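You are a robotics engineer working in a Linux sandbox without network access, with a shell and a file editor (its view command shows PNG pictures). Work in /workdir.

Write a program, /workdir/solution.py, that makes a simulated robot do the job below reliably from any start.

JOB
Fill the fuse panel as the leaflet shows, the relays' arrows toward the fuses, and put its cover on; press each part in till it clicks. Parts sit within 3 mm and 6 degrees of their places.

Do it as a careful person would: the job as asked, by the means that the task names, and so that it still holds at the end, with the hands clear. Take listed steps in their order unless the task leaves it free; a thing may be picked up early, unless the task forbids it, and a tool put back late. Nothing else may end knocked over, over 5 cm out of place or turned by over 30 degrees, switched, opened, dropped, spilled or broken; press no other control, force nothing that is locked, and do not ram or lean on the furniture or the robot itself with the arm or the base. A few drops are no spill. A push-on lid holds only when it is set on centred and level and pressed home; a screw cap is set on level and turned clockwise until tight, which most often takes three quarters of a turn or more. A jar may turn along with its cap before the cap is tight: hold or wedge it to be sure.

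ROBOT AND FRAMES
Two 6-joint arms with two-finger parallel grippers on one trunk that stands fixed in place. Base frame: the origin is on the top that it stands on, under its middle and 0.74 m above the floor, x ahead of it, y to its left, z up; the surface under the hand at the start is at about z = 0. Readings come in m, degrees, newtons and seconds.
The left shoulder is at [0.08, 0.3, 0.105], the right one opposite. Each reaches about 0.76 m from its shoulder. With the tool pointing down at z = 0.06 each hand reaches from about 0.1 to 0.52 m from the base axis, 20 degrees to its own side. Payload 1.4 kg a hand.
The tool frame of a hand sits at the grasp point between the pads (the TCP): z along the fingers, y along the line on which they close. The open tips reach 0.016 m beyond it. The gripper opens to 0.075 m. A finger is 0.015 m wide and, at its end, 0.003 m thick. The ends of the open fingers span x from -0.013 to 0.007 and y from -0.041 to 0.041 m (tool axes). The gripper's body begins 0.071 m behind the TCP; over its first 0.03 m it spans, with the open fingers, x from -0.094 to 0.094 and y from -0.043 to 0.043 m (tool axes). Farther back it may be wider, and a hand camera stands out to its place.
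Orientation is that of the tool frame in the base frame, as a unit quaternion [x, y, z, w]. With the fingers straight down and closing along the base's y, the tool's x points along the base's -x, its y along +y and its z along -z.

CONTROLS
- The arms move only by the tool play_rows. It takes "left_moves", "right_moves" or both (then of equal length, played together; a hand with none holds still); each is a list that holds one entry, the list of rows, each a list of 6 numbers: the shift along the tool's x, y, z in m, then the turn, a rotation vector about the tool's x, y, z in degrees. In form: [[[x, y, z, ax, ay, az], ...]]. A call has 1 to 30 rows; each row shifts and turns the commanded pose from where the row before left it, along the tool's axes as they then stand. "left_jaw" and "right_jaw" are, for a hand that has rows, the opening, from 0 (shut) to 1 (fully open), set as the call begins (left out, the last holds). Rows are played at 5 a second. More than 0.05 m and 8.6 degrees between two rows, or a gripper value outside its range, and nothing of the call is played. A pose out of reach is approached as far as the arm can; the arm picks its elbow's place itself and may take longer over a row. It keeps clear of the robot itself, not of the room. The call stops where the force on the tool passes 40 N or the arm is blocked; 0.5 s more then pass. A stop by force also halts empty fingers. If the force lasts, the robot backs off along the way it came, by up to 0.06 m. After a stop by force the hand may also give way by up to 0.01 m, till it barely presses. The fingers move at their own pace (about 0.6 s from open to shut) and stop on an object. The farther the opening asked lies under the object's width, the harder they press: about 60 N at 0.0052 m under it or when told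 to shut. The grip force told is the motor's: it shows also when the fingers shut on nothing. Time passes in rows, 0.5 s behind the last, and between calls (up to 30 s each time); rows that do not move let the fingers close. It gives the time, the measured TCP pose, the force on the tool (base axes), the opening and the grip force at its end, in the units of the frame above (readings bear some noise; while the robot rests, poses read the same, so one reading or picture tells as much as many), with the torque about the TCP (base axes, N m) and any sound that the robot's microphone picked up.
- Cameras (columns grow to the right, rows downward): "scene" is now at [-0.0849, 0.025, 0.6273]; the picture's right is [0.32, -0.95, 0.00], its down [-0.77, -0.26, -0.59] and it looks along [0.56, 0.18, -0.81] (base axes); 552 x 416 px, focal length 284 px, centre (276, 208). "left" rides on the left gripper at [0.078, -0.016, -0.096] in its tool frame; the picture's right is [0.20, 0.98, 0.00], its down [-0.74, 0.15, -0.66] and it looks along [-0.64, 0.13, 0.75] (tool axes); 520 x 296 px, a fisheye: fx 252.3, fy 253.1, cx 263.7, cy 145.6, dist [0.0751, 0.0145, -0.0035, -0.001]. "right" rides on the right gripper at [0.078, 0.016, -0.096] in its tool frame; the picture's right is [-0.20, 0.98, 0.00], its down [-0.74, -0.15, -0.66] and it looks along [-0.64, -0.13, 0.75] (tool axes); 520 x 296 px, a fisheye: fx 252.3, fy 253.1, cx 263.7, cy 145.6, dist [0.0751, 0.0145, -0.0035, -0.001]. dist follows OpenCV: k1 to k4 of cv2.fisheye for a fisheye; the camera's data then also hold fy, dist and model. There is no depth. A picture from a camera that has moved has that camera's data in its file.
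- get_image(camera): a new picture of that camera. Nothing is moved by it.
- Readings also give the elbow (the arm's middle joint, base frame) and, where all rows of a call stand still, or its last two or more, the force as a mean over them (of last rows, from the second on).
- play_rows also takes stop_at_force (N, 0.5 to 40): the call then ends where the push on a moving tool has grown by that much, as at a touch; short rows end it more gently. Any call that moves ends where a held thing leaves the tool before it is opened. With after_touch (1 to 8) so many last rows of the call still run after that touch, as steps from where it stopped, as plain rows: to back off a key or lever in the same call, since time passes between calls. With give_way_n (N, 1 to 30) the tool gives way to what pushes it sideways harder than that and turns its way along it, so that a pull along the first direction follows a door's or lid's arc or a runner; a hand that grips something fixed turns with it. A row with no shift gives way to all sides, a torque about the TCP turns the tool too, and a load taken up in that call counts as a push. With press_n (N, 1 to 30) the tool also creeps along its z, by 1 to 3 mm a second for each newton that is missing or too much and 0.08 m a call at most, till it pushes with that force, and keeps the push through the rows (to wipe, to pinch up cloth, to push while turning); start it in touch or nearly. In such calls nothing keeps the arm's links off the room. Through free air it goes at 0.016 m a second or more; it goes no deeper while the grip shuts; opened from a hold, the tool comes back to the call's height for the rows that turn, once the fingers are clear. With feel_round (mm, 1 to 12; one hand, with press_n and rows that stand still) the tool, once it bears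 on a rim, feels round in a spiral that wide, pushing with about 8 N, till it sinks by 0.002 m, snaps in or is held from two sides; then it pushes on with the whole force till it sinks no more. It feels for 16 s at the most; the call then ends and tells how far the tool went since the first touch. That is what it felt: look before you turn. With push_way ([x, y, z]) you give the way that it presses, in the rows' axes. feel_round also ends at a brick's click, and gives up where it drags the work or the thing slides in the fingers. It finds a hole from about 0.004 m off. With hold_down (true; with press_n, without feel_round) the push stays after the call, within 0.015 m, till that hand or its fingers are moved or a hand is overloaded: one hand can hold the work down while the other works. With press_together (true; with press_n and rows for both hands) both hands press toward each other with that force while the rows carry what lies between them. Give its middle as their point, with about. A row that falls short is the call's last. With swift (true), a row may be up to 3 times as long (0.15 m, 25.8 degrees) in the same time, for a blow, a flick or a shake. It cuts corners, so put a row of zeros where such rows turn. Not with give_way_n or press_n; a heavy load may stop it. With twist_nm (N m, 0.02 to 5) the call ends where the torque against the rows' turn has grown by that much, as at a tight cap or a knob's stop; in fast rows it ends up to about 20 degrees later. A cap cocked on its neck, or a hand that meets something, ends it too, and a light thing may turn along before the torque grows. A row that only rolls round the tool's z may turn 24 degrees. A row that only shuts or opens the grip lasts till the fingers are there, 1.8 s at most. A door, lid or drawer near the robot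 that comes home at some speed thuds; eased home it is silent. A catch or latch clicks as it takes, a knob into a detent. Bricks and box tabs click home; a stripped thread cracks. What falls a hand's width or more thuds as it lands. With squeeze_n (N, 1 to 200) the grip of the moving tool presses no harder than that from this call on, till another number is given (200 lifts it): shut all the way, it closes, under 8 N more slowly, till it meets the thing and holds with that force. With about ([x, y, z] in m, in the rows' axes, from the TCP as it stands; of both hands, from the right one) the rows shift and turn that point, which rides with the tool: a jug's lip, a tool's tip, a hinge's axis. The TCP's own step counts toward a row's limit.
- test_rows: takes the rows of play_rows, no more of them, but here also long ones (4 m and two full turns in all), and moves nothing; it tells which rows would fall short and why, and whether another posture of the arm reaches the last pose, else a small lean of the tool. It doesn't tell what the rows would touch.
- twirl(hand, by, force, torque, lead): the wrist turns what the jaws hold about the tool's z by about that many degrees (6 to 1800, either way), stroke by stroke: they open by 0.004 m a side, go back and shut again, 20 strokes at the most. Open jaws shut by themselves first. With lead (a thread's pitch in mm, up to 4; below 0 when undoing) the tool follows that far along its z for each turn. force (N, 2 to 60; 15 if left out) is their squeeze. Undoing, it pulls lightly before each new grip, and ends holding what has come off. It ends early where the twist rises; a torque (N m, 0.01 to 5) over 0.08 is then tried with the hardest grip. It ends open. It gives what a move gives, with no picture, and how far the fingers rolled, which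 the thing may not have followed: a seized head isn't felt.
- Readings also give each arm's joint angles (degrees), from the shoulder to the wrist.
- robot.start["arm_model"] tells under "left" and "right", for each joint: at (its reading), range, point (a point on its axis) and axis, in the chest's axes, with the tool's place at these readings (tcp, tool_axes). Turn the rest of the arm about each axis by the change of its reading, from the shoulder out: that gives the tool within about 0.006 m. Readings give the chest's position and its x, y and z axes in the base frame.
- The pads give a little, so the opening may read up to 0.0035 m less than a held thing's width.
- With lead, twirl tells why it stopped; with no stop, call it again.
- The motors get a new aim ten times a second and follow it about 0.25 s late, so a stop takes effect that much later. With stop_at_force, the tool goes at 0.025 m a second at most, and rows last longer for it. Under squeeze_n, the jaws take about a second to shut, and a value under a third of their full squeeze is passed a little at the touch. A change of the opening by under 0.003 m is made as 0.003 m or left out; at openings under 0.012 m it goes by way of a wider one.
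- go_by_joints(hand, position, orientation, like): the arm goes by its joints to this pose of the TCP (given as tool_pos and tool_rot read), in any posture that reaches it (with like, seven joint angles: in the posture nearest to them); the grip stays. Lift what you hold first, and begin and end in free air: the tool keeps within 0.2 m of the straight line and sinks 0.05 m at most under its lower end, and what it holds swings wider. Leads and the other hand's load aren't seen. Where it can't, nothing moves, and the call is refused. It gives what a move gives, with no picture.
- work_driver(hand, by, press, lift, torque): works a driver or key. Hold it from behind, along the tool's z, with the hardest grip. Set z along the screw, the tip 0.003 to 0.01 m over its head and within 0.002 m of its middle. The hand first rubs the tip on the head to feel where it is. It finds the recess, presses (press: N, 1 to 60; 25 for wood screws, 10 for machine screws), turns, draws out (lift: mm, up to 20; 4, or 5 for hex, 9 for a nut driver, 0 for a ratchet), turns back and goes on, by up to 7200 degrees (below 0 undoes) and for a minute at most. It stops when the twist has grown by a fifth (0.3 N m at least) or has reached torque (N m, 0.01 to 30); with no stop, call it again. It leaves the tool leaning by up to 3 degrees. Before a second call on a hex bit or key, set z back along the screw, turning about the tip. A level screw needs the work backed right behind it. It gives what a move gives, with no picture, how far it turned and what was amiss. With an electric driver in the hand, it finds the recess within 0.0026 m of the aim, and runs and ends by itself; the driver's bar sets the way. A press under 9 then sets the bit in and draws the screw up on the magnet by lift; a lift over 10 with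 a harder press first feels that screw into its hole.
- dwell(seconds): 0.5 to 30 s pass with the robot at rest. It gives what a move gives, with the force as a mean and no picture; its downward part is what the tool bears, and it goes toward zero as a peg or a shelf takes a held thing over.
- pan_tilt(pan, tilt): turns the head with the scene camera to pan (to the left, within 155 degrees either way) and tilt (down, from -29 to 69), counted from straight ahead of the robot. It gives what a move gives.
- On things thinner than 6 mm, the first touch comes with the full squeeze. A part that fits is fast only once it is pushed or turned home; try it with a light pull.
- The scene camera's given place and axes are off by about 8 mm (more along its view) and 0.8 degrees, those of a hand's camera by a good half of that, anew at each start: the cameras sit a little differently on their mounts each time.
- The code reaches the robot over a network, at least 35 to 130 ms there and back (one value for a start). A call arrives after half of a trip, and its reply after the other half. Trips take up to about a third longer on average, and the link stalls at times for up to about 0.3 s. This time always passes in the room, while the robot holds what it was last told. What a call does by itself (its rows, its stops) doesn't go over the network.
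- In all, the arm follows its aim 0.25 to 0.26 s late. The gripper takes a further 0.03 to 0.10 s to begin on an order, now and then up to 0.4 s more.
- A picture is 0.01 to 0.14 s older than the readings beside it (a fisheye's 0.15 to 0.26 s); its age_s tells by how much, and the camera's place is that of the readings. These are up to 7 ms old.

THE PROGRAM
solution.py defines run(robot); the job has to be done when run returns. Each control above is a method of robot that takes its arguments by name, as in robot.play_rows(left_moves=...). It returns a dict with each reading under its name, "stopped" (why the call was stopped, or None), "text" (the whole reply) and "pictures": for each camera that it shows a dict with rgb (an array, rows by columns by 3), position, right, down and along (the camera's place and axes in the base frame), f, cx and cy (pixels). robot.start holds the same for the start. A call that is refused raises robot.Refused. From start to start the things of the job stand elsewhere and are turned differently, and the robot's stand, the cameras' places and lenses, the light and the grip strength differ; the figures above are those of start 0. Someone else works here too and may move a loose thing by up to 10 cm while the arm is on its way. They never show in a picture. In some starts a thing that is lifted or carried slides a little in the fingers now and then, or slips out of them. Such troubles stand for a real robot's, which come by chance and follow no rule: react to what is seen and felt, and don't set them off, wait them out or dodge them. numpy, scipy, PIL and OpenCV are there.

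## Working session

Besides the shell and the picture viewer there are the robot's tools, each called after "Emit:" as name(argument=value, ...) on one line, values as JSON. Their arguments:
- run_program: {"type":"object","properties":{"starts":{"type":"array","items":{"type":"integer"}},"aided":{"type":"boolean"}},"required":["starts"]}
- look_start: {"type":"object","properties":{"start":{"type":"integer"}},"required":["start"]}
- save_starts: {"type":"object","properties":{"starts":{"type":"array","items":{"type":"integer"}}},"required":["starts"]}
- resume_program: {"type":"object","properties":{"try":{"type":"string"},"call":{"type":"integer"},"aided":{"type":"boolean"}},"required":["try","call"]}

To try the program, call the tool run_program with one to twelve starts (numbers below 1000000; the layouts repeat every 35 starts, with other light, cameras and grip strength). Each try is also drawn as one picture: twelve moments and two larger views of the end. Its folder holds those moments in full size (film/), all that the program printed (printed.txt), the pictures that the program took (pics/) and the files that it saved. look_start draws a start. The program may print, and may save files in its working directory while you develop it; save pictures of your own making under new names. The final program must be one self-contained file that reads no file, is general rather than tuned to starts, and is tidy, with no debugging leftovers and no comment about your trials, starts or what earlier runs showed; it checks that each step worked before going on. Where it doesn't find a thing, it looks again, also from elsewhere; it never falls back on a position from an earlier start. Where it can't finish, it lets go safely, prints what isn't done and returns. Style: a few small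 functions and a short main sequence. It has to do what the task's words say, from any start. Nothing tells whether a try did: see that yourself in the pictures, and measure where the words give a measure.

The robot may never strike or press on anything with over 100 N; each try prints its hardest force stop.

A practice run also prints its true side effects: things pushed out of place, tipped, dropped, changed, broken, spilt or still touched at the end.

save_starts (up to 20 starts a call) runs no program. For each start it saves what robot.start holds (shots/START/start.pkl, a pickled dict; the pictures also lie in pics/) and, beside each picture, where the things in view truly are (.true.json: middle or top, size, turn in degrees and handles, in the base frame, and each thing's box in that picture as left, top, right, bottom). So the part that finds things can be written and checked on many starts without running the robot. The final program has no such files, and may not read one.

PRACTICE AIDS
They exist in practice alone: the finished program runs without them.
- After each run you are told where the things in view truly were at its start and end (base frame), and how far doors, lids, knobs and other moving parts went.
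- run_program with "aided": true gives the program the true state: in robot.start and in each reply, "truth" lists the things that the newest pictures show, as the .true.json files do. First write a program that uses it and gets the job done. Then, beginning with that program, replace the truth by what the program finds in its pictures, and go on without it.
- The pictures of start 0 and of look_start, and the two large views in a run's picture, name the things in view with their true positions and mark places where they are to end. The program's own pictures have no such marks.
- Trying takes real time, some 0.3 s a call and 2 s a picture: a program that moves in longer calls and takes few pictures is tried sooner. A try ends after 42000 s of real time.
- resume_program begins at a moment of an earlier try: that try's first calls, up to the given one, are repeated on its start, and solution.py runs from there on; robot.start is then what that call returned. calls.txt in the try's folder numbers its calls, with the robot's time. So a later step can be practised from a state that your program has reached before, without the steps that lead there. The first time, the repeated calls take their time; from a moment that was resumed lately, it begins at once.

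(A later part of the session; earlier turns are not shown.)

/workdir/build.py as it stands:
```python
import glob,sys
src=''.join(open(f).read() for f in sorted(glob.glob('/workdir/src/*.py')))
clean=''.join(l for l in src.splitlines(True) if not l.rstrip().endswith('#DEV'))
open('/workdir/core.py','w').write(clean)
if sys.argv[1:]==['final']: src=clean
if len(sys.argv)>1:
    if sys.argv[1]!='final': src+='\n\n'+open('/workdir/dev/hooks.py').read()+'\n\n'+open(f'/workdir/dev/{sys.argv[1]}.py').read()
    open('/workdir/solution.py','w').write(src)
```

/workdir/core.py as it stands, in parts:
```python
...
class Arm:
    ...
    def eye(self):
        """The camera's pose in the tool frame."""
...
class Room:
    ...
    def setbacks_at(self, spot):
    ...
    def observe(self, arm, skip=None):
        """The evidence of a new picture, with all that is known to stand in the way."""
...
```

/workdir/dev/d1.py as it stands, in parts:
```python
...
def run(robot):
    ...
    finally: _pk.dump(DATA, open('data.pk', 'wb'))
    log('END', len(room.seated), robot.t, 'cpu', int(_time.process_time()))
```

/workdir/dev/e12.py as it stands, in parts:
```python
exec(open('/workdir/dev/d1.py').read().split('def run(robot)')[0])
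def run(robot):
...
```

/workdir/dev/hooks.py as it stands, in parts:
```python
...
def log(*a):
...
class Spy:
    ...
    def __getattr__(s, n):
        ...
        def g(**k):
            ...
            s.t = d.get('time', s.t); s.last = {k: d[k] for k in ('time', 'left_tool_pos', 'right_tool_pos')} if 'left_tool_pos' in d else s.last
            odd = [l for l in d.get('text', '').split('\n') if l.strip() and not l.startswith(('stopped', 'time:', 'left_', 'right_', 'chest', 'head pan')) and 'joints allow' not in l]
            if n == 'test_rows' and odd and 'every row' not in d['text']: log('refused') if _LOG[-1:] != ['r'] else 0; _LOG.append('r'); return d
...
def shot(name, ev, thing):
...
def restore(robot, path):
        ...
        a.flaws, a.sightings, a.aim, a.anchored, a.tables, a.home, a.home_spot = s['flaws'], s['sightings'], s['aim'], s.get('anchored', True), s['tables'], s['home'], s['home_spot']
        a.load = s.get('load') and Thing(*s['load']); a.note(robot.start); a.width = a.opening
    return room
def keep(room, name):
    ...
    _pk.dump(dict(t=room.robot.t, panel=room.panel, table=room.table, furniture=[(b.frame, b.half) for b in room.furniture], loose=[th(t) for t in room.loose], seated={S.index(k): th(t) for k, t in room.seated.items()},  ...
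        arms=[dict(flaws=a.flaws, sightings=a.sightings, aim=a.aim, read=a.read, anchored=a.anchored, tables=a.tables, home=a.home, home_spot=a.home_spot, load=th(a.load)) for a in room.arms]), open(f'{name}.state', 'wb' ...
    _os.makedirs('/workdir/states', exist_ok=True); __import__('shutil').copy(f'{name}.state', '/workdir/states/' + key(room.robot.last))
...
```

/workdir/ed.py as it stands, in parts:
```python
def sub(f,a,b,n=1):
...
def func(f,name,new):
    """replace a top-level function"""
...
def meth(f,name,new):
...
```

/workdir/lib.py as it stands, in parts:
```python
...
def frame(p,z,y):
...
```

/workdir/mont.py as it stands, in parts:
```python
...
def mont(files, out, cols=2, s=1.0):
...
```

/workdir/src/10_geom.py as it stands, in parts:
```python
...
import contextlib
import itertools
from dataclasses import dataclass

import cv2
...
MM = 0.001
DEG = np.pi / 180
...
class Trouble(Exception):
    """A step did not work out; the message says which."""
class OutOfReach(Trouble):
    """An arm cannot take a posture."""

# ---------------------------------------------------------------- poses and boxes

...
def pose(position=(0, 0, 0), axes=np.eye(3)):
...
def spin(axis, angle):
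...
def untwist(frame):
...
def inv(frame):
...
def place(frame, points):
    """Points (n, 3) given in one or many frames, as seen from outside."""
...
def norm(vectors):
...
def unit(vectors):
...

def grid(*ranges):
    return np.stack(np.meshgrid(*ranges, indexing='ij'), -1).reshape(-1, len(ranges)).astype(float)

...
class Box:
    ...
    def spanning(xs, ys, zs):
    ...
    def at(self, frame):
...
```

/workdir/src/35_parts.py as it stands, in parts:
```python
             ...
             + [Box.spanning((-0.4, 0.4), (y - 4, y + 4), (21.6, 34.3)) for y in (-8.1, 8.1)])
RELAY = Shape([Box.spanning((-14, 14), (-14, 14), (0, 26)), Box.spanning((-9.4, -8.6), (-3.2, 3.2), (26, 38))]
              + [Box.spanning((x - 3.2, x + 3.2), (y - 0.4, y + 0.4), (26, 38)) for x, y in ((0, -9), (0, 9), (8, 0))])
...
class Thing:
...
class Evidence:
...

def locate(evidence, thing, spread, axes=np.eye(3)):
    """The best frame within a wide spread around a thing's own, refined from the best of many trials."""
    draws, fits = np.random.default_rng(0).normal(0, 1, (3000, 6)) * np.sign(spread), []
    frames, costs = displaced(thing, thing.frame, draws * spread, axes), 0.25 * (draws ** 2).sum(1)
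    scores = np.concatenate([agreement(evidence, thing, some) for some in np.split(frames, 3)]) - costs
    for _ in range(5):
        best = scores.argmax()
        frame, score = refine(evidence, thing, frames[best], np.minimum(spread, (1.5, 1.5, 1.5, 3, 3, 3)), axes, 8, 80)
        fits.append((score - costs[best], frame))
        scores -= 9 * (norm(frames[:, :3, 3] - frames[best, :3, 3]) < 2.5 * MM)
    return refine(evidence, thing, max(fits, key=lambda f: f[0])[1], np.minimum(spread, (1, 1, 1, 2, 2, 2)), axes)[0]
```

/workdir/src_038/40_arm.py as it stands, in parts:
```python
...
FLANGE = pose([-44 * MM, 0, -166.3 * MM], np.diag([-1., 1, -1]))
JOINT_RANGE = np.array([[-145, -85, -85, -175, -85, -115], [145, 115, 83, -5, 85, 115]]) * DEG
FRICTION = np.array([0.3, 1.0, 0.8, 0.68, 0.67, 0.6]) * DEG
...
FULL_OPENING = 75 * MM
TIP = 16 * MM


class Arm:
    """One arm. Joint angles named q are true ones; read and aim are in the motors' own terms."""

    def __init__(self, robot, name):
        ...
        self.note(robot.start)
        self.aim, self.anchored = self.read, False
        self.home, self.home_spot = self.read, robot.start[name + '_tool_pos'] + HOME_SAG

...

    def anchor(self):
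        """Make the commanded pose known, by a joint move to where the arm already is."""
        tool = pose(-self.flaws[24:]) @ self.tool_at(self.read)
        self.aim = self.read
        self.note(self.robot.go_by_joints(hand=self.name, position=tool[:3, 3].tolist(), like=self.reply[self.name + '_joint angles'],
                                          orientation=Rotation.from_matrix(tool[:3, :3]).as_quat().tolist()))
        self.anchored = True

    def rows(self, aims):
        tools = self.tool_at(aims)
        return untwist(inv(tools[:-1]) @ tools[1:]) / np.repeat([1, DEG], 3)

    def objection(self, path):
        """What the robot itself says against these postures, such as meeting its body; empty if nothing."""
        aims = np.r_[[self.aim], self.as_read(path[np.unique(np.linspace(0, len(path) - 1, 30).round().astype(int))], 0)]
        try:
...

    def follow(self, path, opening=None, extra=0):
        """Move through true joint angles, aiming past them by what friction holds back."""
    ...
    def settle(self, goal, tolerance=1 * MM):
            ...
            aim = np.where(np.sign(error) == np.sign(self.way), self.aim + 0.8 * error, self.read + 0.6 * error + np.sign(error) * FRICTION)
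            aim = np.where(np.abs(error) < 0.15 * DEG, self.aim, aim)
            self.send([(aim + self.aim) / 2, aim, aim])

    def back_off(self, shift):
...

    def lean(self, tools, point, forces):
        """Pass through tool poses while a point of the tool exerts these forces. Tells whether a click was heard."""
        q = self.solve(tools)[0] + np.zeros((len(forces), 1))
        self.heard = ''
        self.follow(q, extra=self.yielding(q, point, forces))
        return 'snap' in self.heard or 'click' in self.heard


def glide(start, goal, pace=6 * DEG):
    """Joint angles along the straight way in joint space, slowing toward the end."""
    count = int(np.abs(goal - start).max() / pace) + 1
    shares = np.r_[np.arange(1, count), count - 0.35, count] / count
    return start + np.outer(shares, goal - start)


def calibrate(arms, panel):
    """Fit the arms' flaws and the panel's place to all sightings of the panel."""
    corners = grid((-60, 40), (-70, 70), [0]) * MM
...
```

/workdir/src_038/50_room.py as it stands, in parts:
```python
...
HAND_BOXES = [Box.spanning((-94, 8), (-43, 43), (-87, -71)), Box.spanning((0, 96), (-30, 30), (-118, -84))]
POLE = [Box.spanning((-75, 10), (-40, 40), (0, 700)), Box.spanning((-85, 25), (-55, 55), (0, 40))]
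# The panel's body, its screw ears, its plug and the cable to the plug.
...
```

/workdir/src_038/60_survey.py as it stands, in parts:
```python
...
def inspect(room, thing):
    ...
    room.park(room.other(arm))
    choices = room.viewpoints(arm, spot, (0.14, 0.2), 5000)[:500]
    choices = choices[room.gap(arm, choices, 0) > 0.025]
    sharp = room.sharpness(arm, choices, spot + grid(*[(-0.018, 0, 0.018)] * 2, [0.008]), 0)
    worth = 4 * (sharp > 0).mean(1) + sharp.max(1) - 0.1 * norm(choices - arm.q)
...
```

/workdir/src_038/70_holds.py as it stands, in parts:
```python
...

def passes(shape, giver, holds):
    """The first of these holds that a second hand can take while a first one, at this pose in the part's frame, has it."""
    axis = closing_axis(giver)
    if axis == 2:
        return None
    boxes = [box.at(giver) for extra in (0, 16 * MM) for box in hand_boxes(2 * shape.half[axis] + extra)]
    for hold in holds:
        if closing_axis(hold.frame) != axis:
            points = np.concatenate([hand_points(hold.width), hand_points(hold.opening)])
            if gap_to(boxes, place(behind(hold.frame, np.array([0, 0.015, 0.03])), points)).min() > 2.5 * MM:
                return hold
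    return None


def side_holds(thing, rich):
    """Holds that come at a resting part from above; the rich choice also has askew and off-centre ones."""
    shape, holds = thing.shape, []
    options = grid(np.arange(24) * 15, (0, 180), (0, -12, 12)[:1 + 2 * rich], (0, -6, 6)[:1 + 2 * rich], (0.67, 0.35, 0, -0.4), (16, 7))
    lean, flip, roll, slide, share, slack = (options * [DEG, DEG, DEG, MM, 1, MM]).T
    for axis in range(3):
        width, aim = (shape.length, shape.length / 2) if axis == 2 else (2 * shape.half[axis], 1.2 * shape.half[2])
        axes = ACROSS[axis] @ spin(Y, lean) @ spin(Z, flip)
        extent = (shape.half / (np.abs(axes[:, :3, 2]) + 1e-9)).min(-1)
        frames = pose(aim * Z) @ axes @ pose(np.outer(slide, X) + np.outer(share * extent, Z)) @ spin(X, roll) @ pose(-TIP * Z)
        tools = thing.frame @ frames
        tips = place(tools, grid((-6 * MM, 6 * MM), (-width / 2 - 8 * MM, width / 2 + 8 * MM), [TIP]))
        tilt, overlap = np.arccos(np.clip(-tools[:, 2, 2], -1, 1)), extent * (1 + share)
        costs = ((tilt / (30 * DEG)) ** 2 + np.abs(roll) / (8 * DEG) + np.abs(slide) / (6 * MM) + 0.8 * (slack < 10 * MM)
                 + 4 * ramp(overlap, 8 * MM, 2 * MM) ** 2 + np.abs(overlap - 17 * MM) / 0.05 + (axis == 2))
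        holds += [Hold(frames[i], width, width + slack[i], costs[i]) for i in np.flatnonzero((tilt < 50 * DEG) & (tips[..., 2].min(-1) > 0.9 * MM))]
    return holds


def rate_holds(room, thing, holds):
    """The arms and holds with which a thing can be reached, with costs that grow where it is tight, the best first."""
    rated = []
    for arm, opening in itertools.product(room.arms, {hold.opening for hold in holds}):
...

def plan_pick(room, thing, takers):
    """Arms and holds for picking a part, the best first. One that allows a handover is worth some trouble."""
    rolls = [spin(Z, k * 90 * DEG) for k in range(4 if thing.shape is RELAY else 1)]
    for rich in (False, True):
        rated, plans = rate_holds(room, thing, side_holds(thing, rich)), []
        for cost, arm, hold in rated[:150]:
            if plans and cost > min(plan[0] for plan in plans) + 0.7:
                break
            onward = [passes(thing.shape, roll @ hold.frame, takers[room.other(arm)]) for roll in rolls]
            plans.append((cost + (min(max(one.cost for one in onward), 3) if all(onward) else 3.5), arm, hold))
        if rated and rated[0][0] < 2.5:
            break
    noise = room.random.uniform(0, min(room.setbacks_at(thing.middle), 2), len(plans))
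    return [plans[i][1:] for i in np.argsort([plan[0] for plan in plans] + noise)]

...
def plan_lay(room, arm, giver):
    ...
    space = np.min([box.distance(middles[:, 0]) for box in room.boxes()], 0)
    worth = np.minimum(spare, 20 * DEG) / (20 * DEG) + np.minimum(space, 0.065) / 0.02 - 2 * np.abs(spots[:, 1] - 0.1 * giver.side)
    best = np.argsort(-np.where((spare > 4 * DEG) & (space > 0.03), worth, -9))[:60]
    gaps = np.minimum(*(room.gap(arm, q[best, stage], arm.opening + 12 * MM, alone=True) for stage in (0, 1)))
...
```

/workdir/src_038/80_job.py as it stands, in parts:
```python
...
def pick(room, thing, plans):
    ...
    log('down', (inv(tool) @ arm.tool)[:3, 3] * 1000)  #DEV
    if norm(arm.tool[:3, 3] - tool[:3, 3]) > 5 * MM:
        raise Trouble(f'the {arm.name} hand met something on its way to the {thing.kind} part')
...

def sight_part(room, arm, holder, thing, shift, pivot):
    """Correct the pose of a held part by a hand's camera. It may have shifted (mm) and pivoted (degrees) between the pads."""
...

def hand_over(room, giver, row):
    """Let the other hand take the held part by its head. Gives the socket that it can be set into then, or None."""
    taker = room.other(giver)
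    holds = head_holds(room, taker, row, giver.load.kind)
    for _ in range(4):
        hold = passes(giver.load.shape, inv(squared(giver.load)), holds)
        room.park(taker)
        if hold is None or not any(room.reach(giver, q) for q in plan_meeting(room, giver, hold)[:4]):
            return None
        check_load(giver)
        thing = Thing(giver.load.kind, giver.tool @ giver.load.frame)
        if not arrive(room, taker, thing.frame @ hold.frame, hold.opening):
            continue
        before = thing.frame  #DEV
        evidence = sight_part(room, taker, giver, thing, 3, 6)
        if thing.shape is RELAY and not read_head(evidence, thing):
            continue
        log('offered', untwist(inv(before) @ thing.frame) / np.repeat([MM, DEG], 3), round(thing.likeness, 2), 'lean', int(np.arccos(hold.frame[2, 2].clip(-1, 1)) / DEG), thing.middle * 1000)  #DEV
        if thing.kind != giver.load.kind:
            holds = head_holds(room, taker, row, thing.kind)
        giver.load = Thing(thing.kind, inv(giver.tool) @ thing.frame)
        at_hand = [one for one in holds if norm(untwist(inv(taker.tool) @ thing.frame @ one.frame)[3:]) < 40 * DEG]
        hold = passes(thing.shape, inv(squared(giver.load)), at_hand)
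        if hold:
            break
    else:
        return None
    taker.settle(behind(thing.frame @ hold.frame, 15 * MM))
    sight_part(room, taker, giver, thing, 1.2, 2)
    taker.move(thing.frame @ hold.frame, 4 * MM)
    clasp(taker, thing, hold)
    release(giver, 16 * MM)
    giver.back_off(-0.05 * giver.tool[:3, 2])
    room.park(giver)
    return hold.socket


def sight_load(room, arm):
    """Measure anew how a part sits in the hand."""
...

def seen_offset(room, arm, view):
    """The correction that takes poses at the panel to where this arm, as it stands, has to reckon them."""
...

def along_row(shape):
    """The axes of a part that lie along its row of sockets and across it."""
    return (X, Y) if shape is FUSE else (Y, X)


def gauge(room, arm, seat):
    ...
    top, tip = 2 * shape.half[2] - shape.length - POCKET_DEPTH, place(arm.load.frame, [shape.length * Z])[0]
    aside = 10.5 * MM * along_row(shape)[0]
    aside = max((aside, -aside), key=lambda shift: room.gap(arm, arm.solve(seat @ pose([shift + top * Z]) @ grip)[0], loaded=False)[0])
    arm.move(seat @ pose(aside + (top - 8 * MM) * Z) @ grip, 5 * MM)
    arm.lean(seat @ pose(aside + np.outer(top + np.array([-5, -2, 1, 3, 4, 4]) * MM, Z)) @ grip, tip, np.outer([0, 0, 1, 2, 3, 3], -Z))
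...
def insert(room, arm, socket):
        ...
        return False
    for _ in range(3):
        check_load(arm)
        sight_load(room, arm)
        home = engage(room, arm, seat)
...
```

```bash
cd /workdir && python3 - <<'E'
from ed import *
A='src/40_arm.py'
sub(A,'[145, 115, 83, -5, 85, 115]','[170, 115, 83, -5, 85, 115]')
sub(A,'TIP = 16 * MM\n','TIP = 16 * MM\nCOVER_WEIGHT = 3.3\n')
sub(A,"        self.aim, self.anchored = self.read, False\n        self.home,","        self.aim = self.sent = self.read\n        self.anchored = False\n        self.home,")
sub(A,'''Joint angles named q are true ones; read and aim are in the motors' own terms."""''','''Joint angles named q are true ones; read, aim and sent (the aim plus the burden) are in the motors' own terms."""''')
meth(A,'anchor','''
    def anchor(self):
        """Make the commanded pose known, by a joint move to where the arm already is."""
        aim, sent = self.read, self.read + self.burden(self.read)
        tool = pose(-self.flaws[24:]) @ self.tool_at(sent)
        with contextlib.suppress(self.robot.Refused):
            self.note(self.robot.go_by_joints(hand=self.name, position=tool[:3, 3].tolist(), like=self.reply[self.name + '_joint angles'],
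                                              orientation=Rotation.from_matrix(tool[:3, :3]).as_quat().tolist()))
            self.aim, self.sent, self.anchored = aim, sent, True
''')
sub(A,"np.repeat([1, DEG], 3)","np.repeat([1, DEG], 3)")
sub(A,"aims = np.r_[[self.aim], self.as_read(path","aims = np.r_[[self.sent], self.as_read(path")
meth(A,'send','''
    def send(self, aims, opening=None):
        """Play the rows that lead the motors' aim through these joint angles."""
        path = np.r_[[self.sent], aims + self.burden(np.array(aims))]
        while True:
            rows = self.rows(path)
            long = np.flatnonzero((norm(rows[:, :3]) > 0.049) | (norm(rows[:, 3:]) > 8.5))
            if not len(long):
                break
            path = np.insert(path, long + 1, (path[long] + path[long + 1]) / 2, axis=0)
        jaw = {} if opening is None else {self.name + '_jaw': float(np.clip(opening / FULL_OPENING, 0, 1))}
        for first in range(0, len(rows), 30):
            self.note(self.robot.play_rows(**{self.name + '_moves': [rows[first:first + 30].tolist()]}, **jaw))
            if self.reply['stopped'] or 'out of reach' in self.reply['text']:
                self.aim, self.sent, self.anchored = self.read, self.read, False
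                if self.reply['stopped']:
                    raise Stopped(f'the {self.name} arm was stopped: {self.reply["stopped"]}')
                raise OutOfReach(f'the {self.name} arm fell short')
        self.aim, self.sent = aims[-1], path[-1]
''')
sub(A,'''    def follow(self''','''    def burden(self, q):
        """How far the joints have to be aimed past a posture to bear the load."""
        if self.load and self.load.shape is COVER:
            return self.yielding(q, self.load.middle, COVER_WEIGHT * Z)
        return 0

    def follow(self''')
sub(A,'''            aim = np.where(np.abs(error) < 0.15 * DEG, self.aim, aim)
''','''            aim = np.where(np.abs(error) < 0.15 * DEG, self.aim, aim)
            aim = self.read + np.clip(aim - self.read, -2.5 * FRICTION, 2.5 * FRICTION)
''')
meth(A,'lean','''
    def lean(self, tools, point, forces):
        """Pass through tool poses while a point of the tool exerts these forces. Tells whether a click was heard."""
        q = self.solve(tools)[0] + np.zeros((len(forces), 1))
        self.heard = ''
        try:
            self.follow(q, extra=self.yielding(q, point, forces))
        except Stopped:
            # The jolt of a part that snaps home may stop the arm.
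            if not self.clicked():
                raise
        return self.clicked()

    def clicked(self):
        sounds = re.findall(r'\\b(snap|click|pop)', self.heard)
        return bool(sounds) and sounds[-1] != 'pop'
''')
G='src/10_geom.py'
sub(G,'import itertools\n','import itertools\nimport re\n')
sub(G,'''# ---------------------------------------------------------------- poses''','''class Stopped(Trouble):
    """The robot has stopped a move."""


# ---------------------------------------------------------------- poses''')
sub('src/35_parts.py','Box.spanning((-14, 14), (-14, 14), (0, 26))','Box.spanning((-13.85, 13.85), (-13.85, 13.85), (0, 26))')
sub('src/50_room.py','POLE = [Box.spanning((-75, 10), (-40, 40), (0, 700))','POLE = [Box.spanning((-75, 20), (-48, 48), (0, 700))')

H='src/70_holds.py'
func(H,'passes','''
def passes(shape, giver, holds):
    """Those of the holds that a second hand can take while a first one, at this pose in the part's frame, has it."""
    axis, tried = closing_axis(giver), set()
    boxes = [box.at(giver) for extra in (0, 16 * MM) for box in hand_boxes(2 * shape.half[axis] + extra)]
    for hold in holds:
        if closing_axis(hold.frame) + axis == 1 and hold.frame.tobytes() not in tried:
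            tried.add(hold.frame.tobytes())
            points = np.concatenate([hand_points(hold.width), hand_points(hold.opening)])
            if gap_to(boxes, place(behind(hold.frame, np.array([0, 0.015, 0.03])), points)).min() > 2.5 * MM:
                yield hold
''')
func(H,'side_holds','''
def side_holds(thing, rich):
    """Holds that come at a resting part from above; the rich choice also has askew and off-centre ones."""
    shape, holds = thing.shape, []
    rolls, slides = ((0, -6, 6, -14, 14), (0, -6, 6)) if rich else ([0], [0])
    options = grid(np.arange(24) * 15, (0, 180), rolls, slides, (0.67, 0.35, 0, -0.4), (16, 7))
    lean, flip, roll, slide, share, slack = (options * [DEG, DEG, DEG, MM, 1, MM]).T
    for axis in range(3):
        width, aim = (shape.length, shape.length / 2) if axis == 2 else (2 * shape.half[axis], 1.2 * shape.half[2])
        axes = ACROSS[axis] @ spin(Y, lean) @ spin(Z, flip)
        extent = (shape.half / (np.abs(axes[:, :3, 2]) + 1e-9)).min(-1)
        frames = pose(aim * Z) @ axes @ pose(np.outer(slide, X) + np.outer(share * extent, Z)) @ spin(X, roll) @ pose(-TIP * Z)
        tools = thing.frame @ frames
        lowest = place(tools, [TIP * Z])[:, 0, 2] - 6 * MM * np.abs(tools[:, 2, 0]) - (width + slack) / 2 * np.abs(tools[:, 2, 1])
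        tilt, overlap = np.arccos(np.clip(-tools[:, 2, 2], -1, 1)), extent * (1 + share) - np.abs(np.sin(roll)) * width / 2
        # A finger may get wedged between a relay's blades.
        costs = ((tilt / (30 * DEG)) ** 2 + np.abs(roll) / (8 * DEG) + np.abs(slide) / (6 * MM) + 0.8 * (slack < 10 * MM)
                 + 4 * ramp(overlap, 8 * MM, 2 * MM) ** 2 + np.abs(overlap - 17 * MM) / 0.05 + (axis == 2) * (6 if shape is RELAY else 1))
        fitting = (tilt < 50 * DEG) & (lowest > 0.9 * MM) & (overlap > 2 * MM)
        holds += [Hold(frames[i], width, width + slack[i], costs[i]) for i in np.flatnonzero(fitting)]
    return holds
''')
sub(H,'''            onward = [passes(thing.shape, roll @ hold.frame, takers[room.other(arm)]) for roll in rolls]
            plans.append((cost + (min(max(one.cost for one in onward), 3) if all(onward) else 3.5), arm, hold))''',
'''            onward = [next(passes(thing.shape, roll @ hold.frame, takers[room.other(arm)]), None) for roll in rolls]
            plans.append((cost + np.mean([min(one.cost, 3) if one else 3.5 for one in onward]), arm, hold))''')
sub(H,'''np.minimum(space, 0.065) / 0.02 - 2 * np.abs(spots[:, 1] - 0.1 * giver.side)''','''np.minimum(space, 0.065) / 0.02 - 2 * np.abs(spots[:, 1] - 0.1 * giver.side)
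    worth += ramp(POLE[0].distance(middles[:, 0]), 0.06, 0.15)''')

J='src/80_job.py'
sub(J,"if norm(arm.tool[:3, 3] - tool[:3, 3]) > 5 * MM:","if arm.tool[2, 3] - tool[2, 3] > 5 * MM or norm(arm.tool[:3, 3] - tool[:3, 3]) > 9 * MM:")
func(J,'sight_part','''
def sight_part(room, arm, thing, shift, pivot):
    """Correct a part's pose by a hand's camera. It may be off by shifts (mm) and turns (degrees): along and about
    the line on which the fingers close, across the line of sight, and along the line of sight."""
    evidence = Evidence(room.look(arm))
    closing = arm.tool[:3, 1]
    across = unit(np.cross(closing, thing.middle - evidence.eye))
    thing.frame = locate([evidence], thing, np.r_[shift, pivot], np.c_[closing, across, np.cross(closing, across)])
    thing.likeness = likeness([evidence], thing)
    shot('part', evidence, thing)  #DEV
    return evidence


def sight_load(room, arm):
    """Measure anew how a thing sits in the hand."""
    check_load(arm)
    thing = Thing(arm.load.kind, arm.tool @ arm.load.frame)
    sight_part(room, arm, thing, (0.4, 3, 0.6), (1.5, 0.4, 0.4))
    log('load', untwist(inv(arm.load.frame) @ inv(arm.tool) @ thing.frame) / np.repeat([MM, DEG], 3), round(thing.likeness, 2))  #DEV
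    arm.load.frame = inv(arm.tool) @ thing.frame


def offer(room, giver, holds):
    """Bring the held part to where the other hand can take it with one of these holds; gives that hold, or None."""
    room.park(room.other(giver))
    for hold in itertools.islice(passes(giver.load.shape, inv(squared(giver.load)), holds), 8):
        if any(room.reach(giver, q) for q in plan_meeting(room, giver, hold)[:4]):
            return hold
    return None
''')
import re
s=open(J).read(); i=s.rindex('def sight_load'); j=s.index('def seen_offset'); open(J,'w').write(s[:i]+s[j:])
func(J,'hand_over','''
def hand_over(room, giver, row):
    """Let the other hand take the held part by its head. Gives the socket that it can be set into then, or None."""
    taker = room.other(giver)
    for _ in range(4):
        hold = offer(room, giver, head_holds(room, taker, row, giver.load.kind))
        if hold is None:
            log('no offer', giver.load.frame[2, :3])  #DEV
            return None
        sight_load(room, giver)
        expected = giver.tool @ giver.load.frame
        thing = Thing(giver.load.kind, expected)
        if not arrive(room, taker, thing.frame @ hold.frame, hold.opening):
            continue
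        evidence = sight_part(room, taker, thing, (5, 5, 4), (0.7, 2.5, 1.5))
        # The two arms never agree exactly about a place; only the part's turn about its axis is news to the giver.
        seen = thing.frame
        log('offered', untwist(inv(expected) @ thing.frame) / np.repeat([MM, DEG], 3), round(thing.likeness, 2), 'lean', int(np.arccos(hold.frame[2, 2].clip(-1, 1)) / DEG), thing.middle * 1000)  #DEV
        if thing.likeness < 0.6 or thing.shape is RELAY and not read_head(evidence, thing):
            continue
        giver.load = Thing(thing.kind, giver.load.frame @ inv(seen) @ thing.frame)
        at_hand = [one for one in head_holds(room, taker, row, thing.kind)
                   if norm(untwist(inv(taker.tool) @ thing.frame @ one.frame)[3:]) < 25 * DEG]
        hold = next(passes(thing.shape, inv(squared(giver.load)), at_hand), None)
        if hold:
            break
    else:
        return None
    taker.settle(behind(thing.frame @ hold.frame, 15 * MM))
    sight_part(room, taker, thing, (1.5, 1.5, 1), (0.5, 1.5, 1))
    taker.move(thing.frame @ hold.frame, 4 * MM)
    clasp(taker, thing, hold)
    release(giver, 16 * MM)
    giver.back_off(-0.05 * giver.tool[:3, 2])
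    room.park(giver)
    return hold.socket
''')
func(J,'along_row','''
def along_row(shape):
    """The axes of a part that lie along its row of sockets and across it."""
    return (X, Y) if shape is FUSE else (Y, X)
''')
sub(J,'''    aside = 10.5 * MM * along_row(shape)[0]
    aside = max((aside, -aside), key=lambda shift: room.gap(arm, arm.solve(seat @ pose([shift + top * Z]) @ grip)[0], loaded=False)[0])
''','''    asides = np.outer([13] if shape is RELAY else [10.5, -10.5], X) * MM
    aside = asides[room.gap(arm, arm.solve(seat @ pose(asides + top * Z) @ grip)[0], loaded=False).argmax()]
''')
sub(J,'''    for _ in range(3):
        check_load(arm)
        sight_load''','''    for _ in range(2):
        sight_load''')
S='src/60_survey.py'
sub(S,'''    choices = room.viewpoints(arm, spot, (0.14, 0.2), 5000)[:500]
    choices = choices[room.gap(arm, choices, 0) > 0.025]
''','''    for farthest in (0.2, 0.35):
        choices = room.viewpoints(arm, spot, (0.14, farthest), 5000)[:500]
        choices = choices[room.gap(arm, choices, 0) > 0.025]
        if len(choices) > 5:
            break
    else:
        raise Trouble('there is no view of a part')
''')
open('src/90_main.py','a').write('''

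def report(room, trouble):
    missing = [f'{socket.kind} in row {i + 1}' for i, row in enumerate(ROWS) for socket in row if socket not in room.seated]
    print(f'Not finished, as {trouble}. Not in place:', ', '.join(missing + ['the cover']))


def stand_clear(room):
    """Lay down whatever is still held, and take the hands out of the way."""
    for _ in range(3):
        with contextlib.suppress(Trouble):
            recover(room)
            for arm in room.arms:
                room.park(arm)
            return


def run(robot):
    room = Room(robot)
    try:
        survey(room)
        for row in ROWS:
            persist(room, fill, row)
        persist(room, cover_up, [RIM])
    except Trouble as trouble:
        report(room, trouble)
    stand_clear(room)
''')
sub('dev/hooks.py',"a.note(robot.start); a.width = a.opening","a.note(robot.start); a.width = a.opening; a.sent = s.get('sent', a.aim)")
sub('dev/hooks.py',"aim=a.aim,","aim=a.aim, sent=a.sent,")
sub('dev/hooks.py',"and 'joints allow' not in l]","and 'joints allow' not in l and not l.startswith('stops so far')]")
sub('dev/d1.py',"    log('END'","    stand_clear(room)\n    log('END'")
E
grep -n "def recover" -A16 src/80_job.py; grep -rn "heard" runs/038_start0/log.txt | sed 's/.*heard/heard/' | sort | uniq -c; grep -rhn "heard" runs/0[23]*/log.txt | sed 's/.*heard/heard/' | cut -c1-40 | sort | uniq -c | sort -rn | head
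```

```text
282:def recover(room):
283-    """After a mishap: draw the hands back, lay down what they still hold, and forget what they have lost."""
284-    for arm in room.arms:
285-        if arm.load:
286-            arm.grip(0)
287-            if arm.opening < 4 * MM:
288-                room.lost, arm.load = arm.tool[:3, 3], None
289-        if room.gap(arm, arm.q[None])[0] < 15 * MM:
290-            arm.back_off(-APPROACH * arm.tool[:3, 2])
291-    for arm in room.arms:
292-        if arm.load and arm.load.shape is COVER:
293-            shift_cover(room, arm)
294-        elif arm.load:
295-            lay_down(room, arm, arm)
296-
297-
298-def fill(room, row):
     18 heard: snap
     80 heard: snap
      4 heard: snap stops so far: 2, the hardest
      4 heard: snap stops so far: 1, the hardest
      2 heard: snap stopped in row 8 (left hand)
      1 heard: pop stops so far: 2, the hardest 
      1 heard: pop stops so far: 1, the hardest 
```

```bash
cd /workdir && echo '{"n":3,"tries":10,"cover":1}' > dev/cfg.json && python3 build.py d1 && python3 -c "import solution"
```

```text
(no output)
```

Emit:
resume_program(try="038_start7", call=199)

```text
start 7: the program crashed; ended at 348 s after 55 calls; force stops 0; side effects: none; picture: runs/039_start7/film.png
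truly, at the start (base frame, m): fifty amp fuse middle [0.476, 0.209, 0.005], turned 26.0 degrees; thirty amp fuse middle [0.378, 0.236, 0.005], turned -54.0 degrees; twenty amp fuse middle [0.076, -0.135, 0.005], turned -114.0 degrees; sixty amp fuse middle [0.413, -0.054, 0.005], turned 6.0 degrees; forty amp fuse middle [0.187, 0.102, 0.005], turned -26.0 degrees; thirty amp fuse middle [0.223, 0.176, 0.005], turned -12.0 degrees; twenty amp fuse middle [0.211, -0.126, 0.005], turned -94.0 degrees; sixty amp fuse middle [0.215, -0.034, 0.005], turned 85.0 degrees; fifty amp fuse middle [0.425, -0.112, 0.021], turned -27.0 degrees; twenty amp fuse middle [0.131, -0.047, 0.005], turned -62.0 degrees; forty amp fuse middle [0.463, -0.01, 0.005], turned -88.0 degrees; thirty amp fuse middle [0.317, 0.279, 0.005], turned 9.0 degrees; grey relay middle [0.152, -0.173, 0.014], turned 73.0 degrees; grey relay middle [0.218, -0.315, 0.014], turned -3.0 degrees; grey relay middle [0.18, -0.49, 0.014], turned -177.0 degrees; white relay middle [0.08, -0.616, 0.014], turned 73.0 degrees
truly, at the end (base frame, m): fifty amp fuse middle [0.476, 0.209, 0.005], turned 26.0 degrees; thirty amp fuse middle [0.378, 0.236, 0.005], turned -54.0 degrees; twenty amp fuse middle [0.076, -0.135, 0.005], turned -114.0 degrees; sixty amp fuse middle [0.413, -0.054, 0.005], turned 6.0 degrees; forty amp fuse middle [0.187, 0.102, 0.005], turned -26.0 degrees; thirty amp fuse middle [0.223, 0.176, 0.005], turned -12.0 degrees; twenty amp fuse middle [0.211, -0.126, 0.005], turned -94.0 degrees; sixty amp fuse middle [0.215, -0.034, 0.005], turned 85.0 degrees; twenty amp fuse middle [0.131, -0.047, 0.005], turned -62.0 degrees; forty amp fuse middle [0.463, -0.01, 0.005], turned -88.0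 degrees; thirty amp fuse middle [0.317, 0.279, 0.005], turned 9.0 degrees; grey relay middle [0.152, -0.173, 0.014], turned 73.0 degrees; white relay middle [0.137, -0.371, 0.014], turned 97.0 degrees; grey relay middle [0.218, -0.315, 0.014], turned -3.0 degrees; grey relay middle [0.18, -0.49, 0.014], turned -177.0 degrees; white relay middle [0.08, -0.616, 0.014], turned 73.0 degrees
Traceback (most recent call last):
  File "solution.py", line 2011, in run
    for i in CFG.get('rows', (0, 1, 2)): persist(room, fill, ROWS[i], CFG.get('tries', 14))
                                         ~~~~~~~^^^^^^^^^^^^^^^^^^^^^^^^^^^^^^^^^^^^^^^^^^^
  File "solution.py", line 1878, in persist
    step(room, row)
    ~~~~^^^^^^^^^^^
  File "solution.py", line 1705, in fill
    giver = pick(room, thing, plan_pick(room, thing, takers))
  File "solution.py", line 1452, in pick
    arm.settle(behind(tool, min(2 * thing.shape.half[0], 0.026) + 4 * MM))
    ~~~~~~~~~~^^^^^^^^^^^^^^^^^^^^^^^^^^^^^^^^^^^^^^^^^^^^^^^^^^^^^^^^^^^^
  File "solution.py", line 703, in settle
    self.send([(aim + self.aim) / 2, aim, aim])
    ~~~~~~~~~^^^^^^^^^^^^^^^^^^^^^^^^^^^^^^^^^^
  File "solution.py", line 1988, in _logsend
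    _send(a, aims, *r, **k); DATA.append((a.name, a.read, a.aim, a.reply[a.name + '_wrist_force'], a.reply[a.name + '_torque']))
    ~~~~~^^^^^^^^^^^^^^^^^^
  File "solution.py", line 641, in send
    path = np.r_[[self.sent], aims + self.burden(np.array(aims))]
                              ~~~~~^~~~~~~~~~~~~~~~~~~~~~~~~~~~~
TypeError: can only concatenate list (not "int") to list
```

```bash
cd /workdir && python3 - <<'E'
from ed import *
sub('src/40_arm.py',"        path = np.r_[[self.sent], aims + self.burden(np.array(aims))]","        aims = np.array(aims)\n        path = np.r_[[self.sent], aims + self.burden(aims)]")
E
python3 build.py d1 && python3 -c "import solution"
```

```text
(no output)
```

Emit:
resume_program(try="038_start7", call=199)

```text
start 7: the program ran to its end; ended at 814 s after 317 calls; force stops 0; side effects: none; picture: runs/040_start7/film.png
truly, at the start (base frame, m): fifty amp fuse middle [0.476, 0.209, 0.005], turned 26.0 degrees; thirty amp fuse middle [0.378, 0.236, 0.005], turned -54.0 degrees; twenty amp fuse middle [0.076, -0.135, 0.005], turned -114.0 degrees; sixty amp fuse middle [0.413, -0.054, 0.005], turned 6.0 degrees; forty amp fuse middle [0.187, 0.102, 0.005], turned -26.0 degrees; thirty amp fuse middle [0.223, 0.176, 0.005], turned -12.0 degrees; twenty amp fuse middle [0.211, -0.126, 0.005], turned -94.0 degrees; sixty amp fuse middle [0.215, -0.034, 0.005], turned 85.0 degrees; fifty amp fuse middle [0.425, -0.112, 0.021], turned -27.0 degrees; twenty amp fuse middle [0.131, -0.047, 0.005], turned -62.0 degrees; forty amp fuse middle [0.463, -0.01, 0.005], turned -88.0 degrees; thirty amp fuse middle [0.317, 0.279, 0.005], turned 9.0 degrees; grey relay middle [0.152, -0.173, 0.014],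 turned 73.0 degrees; grey relay middle [0.218, -0.315, 0.014], turned -3.0 degrees; grey relay middle [0.18, -0.49, 0.014], turned -177.0 degrees; white relay middle [0.08, -0.616, 0.014], turned 73.0 degrees
truly, at the end (base frame, m): fifty amp fuse middle [0.476, 0.209, 0.005], turned 26.0 degrees; thirty amp fuse middle [0.378, 0.236, 0.005], turned -54.0 degrees; twenty amp fuse middle [0.076, -0.135, 0.005], turned -114.0 degrees; sixty amp fuse middle [0.413, -0.054, 0.005], turned 6.0 degrees; forty amp fuse middle [0.187, 0.102, 0.005], turned -26.0 degrees; thirty amp fuse middle [0.223, 0.176, 0.005], turned -12.0 degrees; twenty amp fuse middle [0.211, -0.126, 0.005], turned -94.0 degrees; sixty amp fuse middle [0.171, -0.094, 0.005], turned 83.0 degrees; fifty amp fuse middle [0.425, -0.112, 0.021], turned -27.0 degrees; twenty amp fuse middle [0.131, -0.047, 0.005], turned -62.0 degrees; forty amp fuse middle [0.463, -0.01, 0.005], turned -88.0 degrees; thirty amp fuse middle [0.317, 0.279, 0.005], turned 9.0 degrees; grey relay middle [0.384, -0.116, 0.042], turned -90.0 degrees; white relay middle [0.383, -0.158, 0.042], turned -89.0 degrees; grey relay middle [0.218, -0.315, 0.014], turned -3.0 degrees; grey relay middle [0.383, -0.2, 0.042], turned -89.0 degrees
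```

```bash
cd /workdir; grep -v -e labels -e ' kept ' -e LEAN runs/040_start7/log.txt | cut -c1-150 | head -90
```

```text
[9] inspected grey [211.6 -313.0 13.8] [-1.0 0.0 0.0] 0.86 291.3
[11] refused
[33] TROUBLE no hand can get at the grey part 321.2
[37] inspected white [133.7 -375.1 13.8] [-1.0 0.0 0.0] 0.8 324.9
[42] pre white right 1 tilt 20 open 43.7 q 0.9
[47] down [2.0 -0.4 0.7]
[49] no offer [1.0 0.0 0.3]
[54] laid [87.9 131.2 23.2]
[63] inspected white [77.1 124.1 13.8] [-1.0 0.0 0.0] 1.02 368.2
[69] pre white left 1 tilt 0 open 43.7 q 0.88
[73] down [-1.1 -2.7 1.3]
[80] load [0.4 -1.0 -0.6 -0.1 -4.6 -0.2] 1.0
[85] offered [-9.9 -9.1 0.9 1.4 -2.6 -0.5] 0.74 lean 0 [250.2 117.9 76.5]
[85] print -0.22 white
[92] load [0.1 0.0 0.0 -0.0 -0.1 0.1] 1.02
[97] offered [3.6 -8.4 4.2 2.4 0.8 4.2] 1.3 lean 10 [227.4 21.1 124.1]
[97] print -0.21 white
[110] insert right 1 axis 1
[115] load [-0.2 -0.2 -0.5 -0.8 -2.9 0.2] 0.8
[118] gauge [16.7 -0.3 -14.8] shift -4.07
[128] rub 0.0 [-1.8 -0.8 -6.1]
[130] TEXT play_rows  heard: snap
[130] pressed True 18 F 19.8 492.8
[133] home [-1.5 -0.5 -0.3]
[135] === seated 1 cpu 45
[139] inspected grey [153.0 -174.8 13.8] [-1.0 0.0 0.0] 0.81 501.8
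[148] pre grey left 1 tilt 15 open 43.7 q 0.89
[154] down [0.1 0.5 -3.4]
[160] load [-0.6 0.3 -0.1 0.1 1.3 0.2] 0.84
[166] offered [-11.7 -4.3 7.1 -0.2 -3.6 3.7] 1.06 lean 10 [203.7 117.5 79.1]
[166] print 0.38 grey
[180] insert right 0 axis 1
[185] load [0.6 0.5 -1.6 -1.0 -2.0 0.1] 1.03
[188] gauge [16.5 -1.6 -16.0] shift -2.53
[198] rub 0.0 [-2.3 0.4 -7.5]
[201] TEXT play_rows  heard: snap
[201] pressed True 23 F 24.2 606.6
[204] home [-1.5 0.8 -0.7]
[206] === seated 2 cpu 53
[219] inspected grey [180.2 -488.8 17.1] [-0.0 -1.0 0.0] 0.83 643.5
[224] pre grey right 0 tilt 1 open 43.7 q 0.91
[230] down [1.3 2.0 1.6]
[232] no offer [-0.0 1.0 0.0]
[237] laid [165.4 33.0 18.5]
[247] inspected grey [159.8 26.1 13.8] [-1.0 0.0 0.0] 0.92 702.3
[252] pre grey left 1 tilt 0 open 43.7 q 0.99
[257] down [1.1 1.7 1.5]
[263] load [0.2 -0.9 0.8 -0.0 -1.0 -0.1] 0.91
[268] offered [-6.1 -6.3 -2.6 -0.1 0.8 0.6] 0.83 lean 0 [321.7 19.3 78.1]
[268] print 0.23 grey
[275] load [0.2 -1.4 -0.9 -1.2 0.0 0.1] 1.1
[280] offered [3.8 -6.1 0.2 1.9 0.1 3.0] 1.27 lean 10 [236.3 -4.3 106.2]
[280] print 0.29 grey
[290] insert right 2 axis 1
[295] load [-0.7 1.0 -0.2 0.4 -0.3 0.2] 0.81
[298] gauge [15.8 0.3 -17.4] shift -0.79
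[308] rub 0.0 [1.8 0.0 -7.8]
[309] TEXT play_rows  heard: snap
[309] pressed True 12 F 15.8 803.8
[312] home [1.8 0.1 -0.6]
[314] === seated 3 cpu 89
[317] END 3 814.1 cpu 89
```

```bash
cd /workdir && python3 - <<'E'
from ed import *
P='src/35_parts.py'
func(P,'refine','''
def refine(evidence, thing, frame, spread, axes=np.eye(3), rounds=12, count=120, start=None):
    """The best frame near the given one, and its score. The spread is in mm and degrees, along and about the axes.
    With a start, given in units of the spread, only its close surroundings are searched."""
    random, free = np.random.default_rng(0), np.flatnonzero(spread)
    mean, cloud = np.zeros(len(free)), np.eye(len(free))
    if start is not None:
        mean, cloud = start[free], np.diag(np.minimum(1.5 / np.take(spread, free), 1) ** 2)
    for _ in range(rounds):
        draws = mean + random.normal(0, 1, (count, len(free))) @ np.linalg.cholesky(cloud).T
        frames = displaced(thing, frame, draws @ np.diag(spread)[free], axes)
        scores = agreement(evidence, thing, frames) - 0.25 * (draws ** 2).sum(1)
        elite = draws[np.argsort(-scores)[:count // 10]]
        cloud = 0.25 * cloud + 0.75 * (elite - mean).T @ (elite - mean) / len(elite) + 1e-6 * np.eye(len(free))
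        mean = elite.mean(0)
    return frames[scores.argmax()], scores.max()
''')
func(P,'locate','''
def locate(evidence, thing, spread, axes=np.eye(3)):
    """The best frame within a wide spread around a thing's own, refined from the best of many trials."""
    draws, fits = np.random.default_rng(0).normal(0, 1.25, (4000, 6)) * np.where(np.array(spread) > 2, 1, 0), []
    frames = displaced(thing, thing.frame, draws * spread, axes)
    scores = np.concatenate([agreement(evidence, thing, some) for some in np.split(frames, 4)]) - 0.25 * (draws ** 2).sum(1)
    for _ in range(4):
        best = scores.argmax()
        fits.append(refine(evidence, thing, thing.frame, spread, axes, start=draws[best]))
        scores -= 9 * (norm(frames[:, :3, 3] - frames[best, :3, 3]) < 2.5 * MM)
    return max(fits, key=lambda found: found[1])[0]
''')
sub('src/10_geom.py','''def grid(''','''def angle_between(first, second):
    return np.arccos(np.clip(((first[:3, :3] * second[:3, :3]).sum() - 1) / 2, -1, 1))


def grid(''')
H='src/70_holds.py'
func(H,'plan_pick','''
def plan_pick(room, thing, takers):
    """Arms and holds for picking a part, the best first. One that allows a handover is worth some trouble."""
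    rolls, setbacks = [spin(Z, k * 90 * DEG) for k in range(4 if thing.shape is RELAY else 1)], room.setbacks_at(thing.middle)
    rated = rate_holds(room, thing, side_holds(thing, False))
    if setbacks or not rated or rated[0][0] > 2.5:
        rated = rate_holds(room, thing, side_holds(thing, True))
    costs = np.array([cost for cost, _, _ in rated]) + 3.5
    for i, (cost, arm, hold) in enumerate(rated[:150]):
        if cost < costs.min() + 0.7:
            onward = [next(passes(thing.shape, roll @ hold.frame, takers[room.other(arm)]), None) for roll in rolls]
            costs[i] = cost + np.mean([min(one.cost, 3) if one else 3.5 for one in onward])
    return [rated[i][1:] for i in np.argsort(costs + room.random.uniform(0, min(setbacks, 2), len(costs)))]
''')
J='src/80_job.py'
func(J,'pick','''
def come_at(room, thing, plans):
    """Bring a hand before a thing, by the first of the plans that there is a way for; gives that plan."""
    failed = []
    for arm, hold in plans:
        if len(failed) < 24 and not any(arm is one and angle_between(hold.frame, frame) < 12 * DEG for one, frame in failed):
            room.park(room.other(arm))
            if arrive(room, arm, thing.frame @ hold.frame, hold.opening):
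                return arm, hold
            failed.append((arm, hold.frame))
    raise Trouble(f'no hand can get at the {thing.kind} part')


def pick(room, thing, plans):
    """Take a thing from where it rests; gives the arm that has it."""
    arm, hold = come_at(room, thing, plans)
    evidence = [room.observe(arm, thing)]
    thing.frame = locate(evidence, thing, (3.5, 3.5, 1.2, 0, 0, 4))
    log('pre', thing.kind, arm.name, closing_axis(hold.frame), 'tilt', int(np.arccos(-(thing.frame @ hold.frame)[2, 2].clip(-1, 1)) / DEG), 'open', hold.opening * 1000, 'q', round(likeness(evidence, thing), 2), 'cost', hold.cost); shot('pre', evidence[0], thing)  #DEV
    if likeness(evidence, thing) < 0.5:
        raise Trouble(f'the {thing.kind} part is not where it was')
    tool = thing.frame @ hold.frame
    arm.settle(behind(tool, min(2 * thing.shape.half[0], 0.026) + 4 * MM))
    # A flat fuse is safest to take with the fingertips brushing the table.
    arm.move(pose(-(thing.shape is FUSE) * min(1.5 + room.setbacks_at(thing.middle), 4) * MM * Z) @ tool, 4 * MM)
    log('down', (arm.tool - tool)[:3, 3] * 1000)  #DEV
    if arm.tool[2, 3] - tool[2, 3] > 5 * MM or norm(arm.tool[:3, 3] - tool[:3, 3]) > 9 * MM:
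        raise Trouble(f'the {arm.name} hand met something on its way to the {thing.kind} part')
    clasp(arm, thing, hold)
    room.loose.remove(thing)
    arm.back_off(APPROACH * unit(Z - tool[:3, 2]))
    check_load(arm)
    return arm
''')
sub(J,"(0.4, 3, 0.6), (1.5, 0.4, 0.4))","(0.4, 3, 0.6), (0.9, 0.4, 0.4))")
sub(J,"(5, 5, 4), (0.7, 2.5, 1.5))","(6, 6, 4), (0.6, 2, 1.2))")
sub(J,'''[one for one in head_holds(room, taker, row, thing.kind)
                   if norm(untwist(inv(taker.tool) @ thing.frame @ one.frame)[3:]) < 25 * DEG]''','''[one for one in head_holds(room, taker, row, thing.kind) if angle_between(taker.tool, thing.frame @ one.frame) < 25 * DEG]''')
sub(J,'''        # The two arms never agree exactly about a place; only the part's turn about its axis is news to the giver.
        seen = thing.frame
''','''        seen = thing.frame
''')
sub(J,'''        giver.load = Thing(thing.kind, giver.load.frame @ inv(seen)''','''        # The arms never agree exactly about a place, so only the arrow's side is news to the giver.
        giver.load = Thing(thing.kind, giver.load.frame @ inv(seen)''')
E
echo '{"n":18,"tries":12,"cover":1}' > dev/cfg.json; python3 build.py; python3 build.py d1; cat > t41.py <<'E'
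from sv import *
from t39 import draw
ims=[]; t=time.time()
for f in ['0/s0348','0/s0354','0/s0403','0/s1961','0/s1967','12/s1468','12/s0634','7/s0260','7/s0422','0/s1544']:
    d=pickle.load(open('runs/038_start'+f+'_part.pkl','rb')); v=unpack(d['view']); ev=[Evidence(v)]; th=Thing(d['kind'],d['frame'])
    g=locate(ev,th,(6,6,4,0.6,2,1.2),v.frame[:3,:3]); ims.append(draw(v,th,[th.frame,g],f+' %.2f'%likeness(ev,Thing(th.kind,g))))
print((time.time()-t)/10); mont(ims,'v/a.png',5,0.9)
E
rm -f v/a.png; python3 t41.py; free -m | head -2
```

```text
0.6862155437469483
               total        used        free      shared  buff/cache   available
Mem:            3984         405        3490          13         331        3579
```

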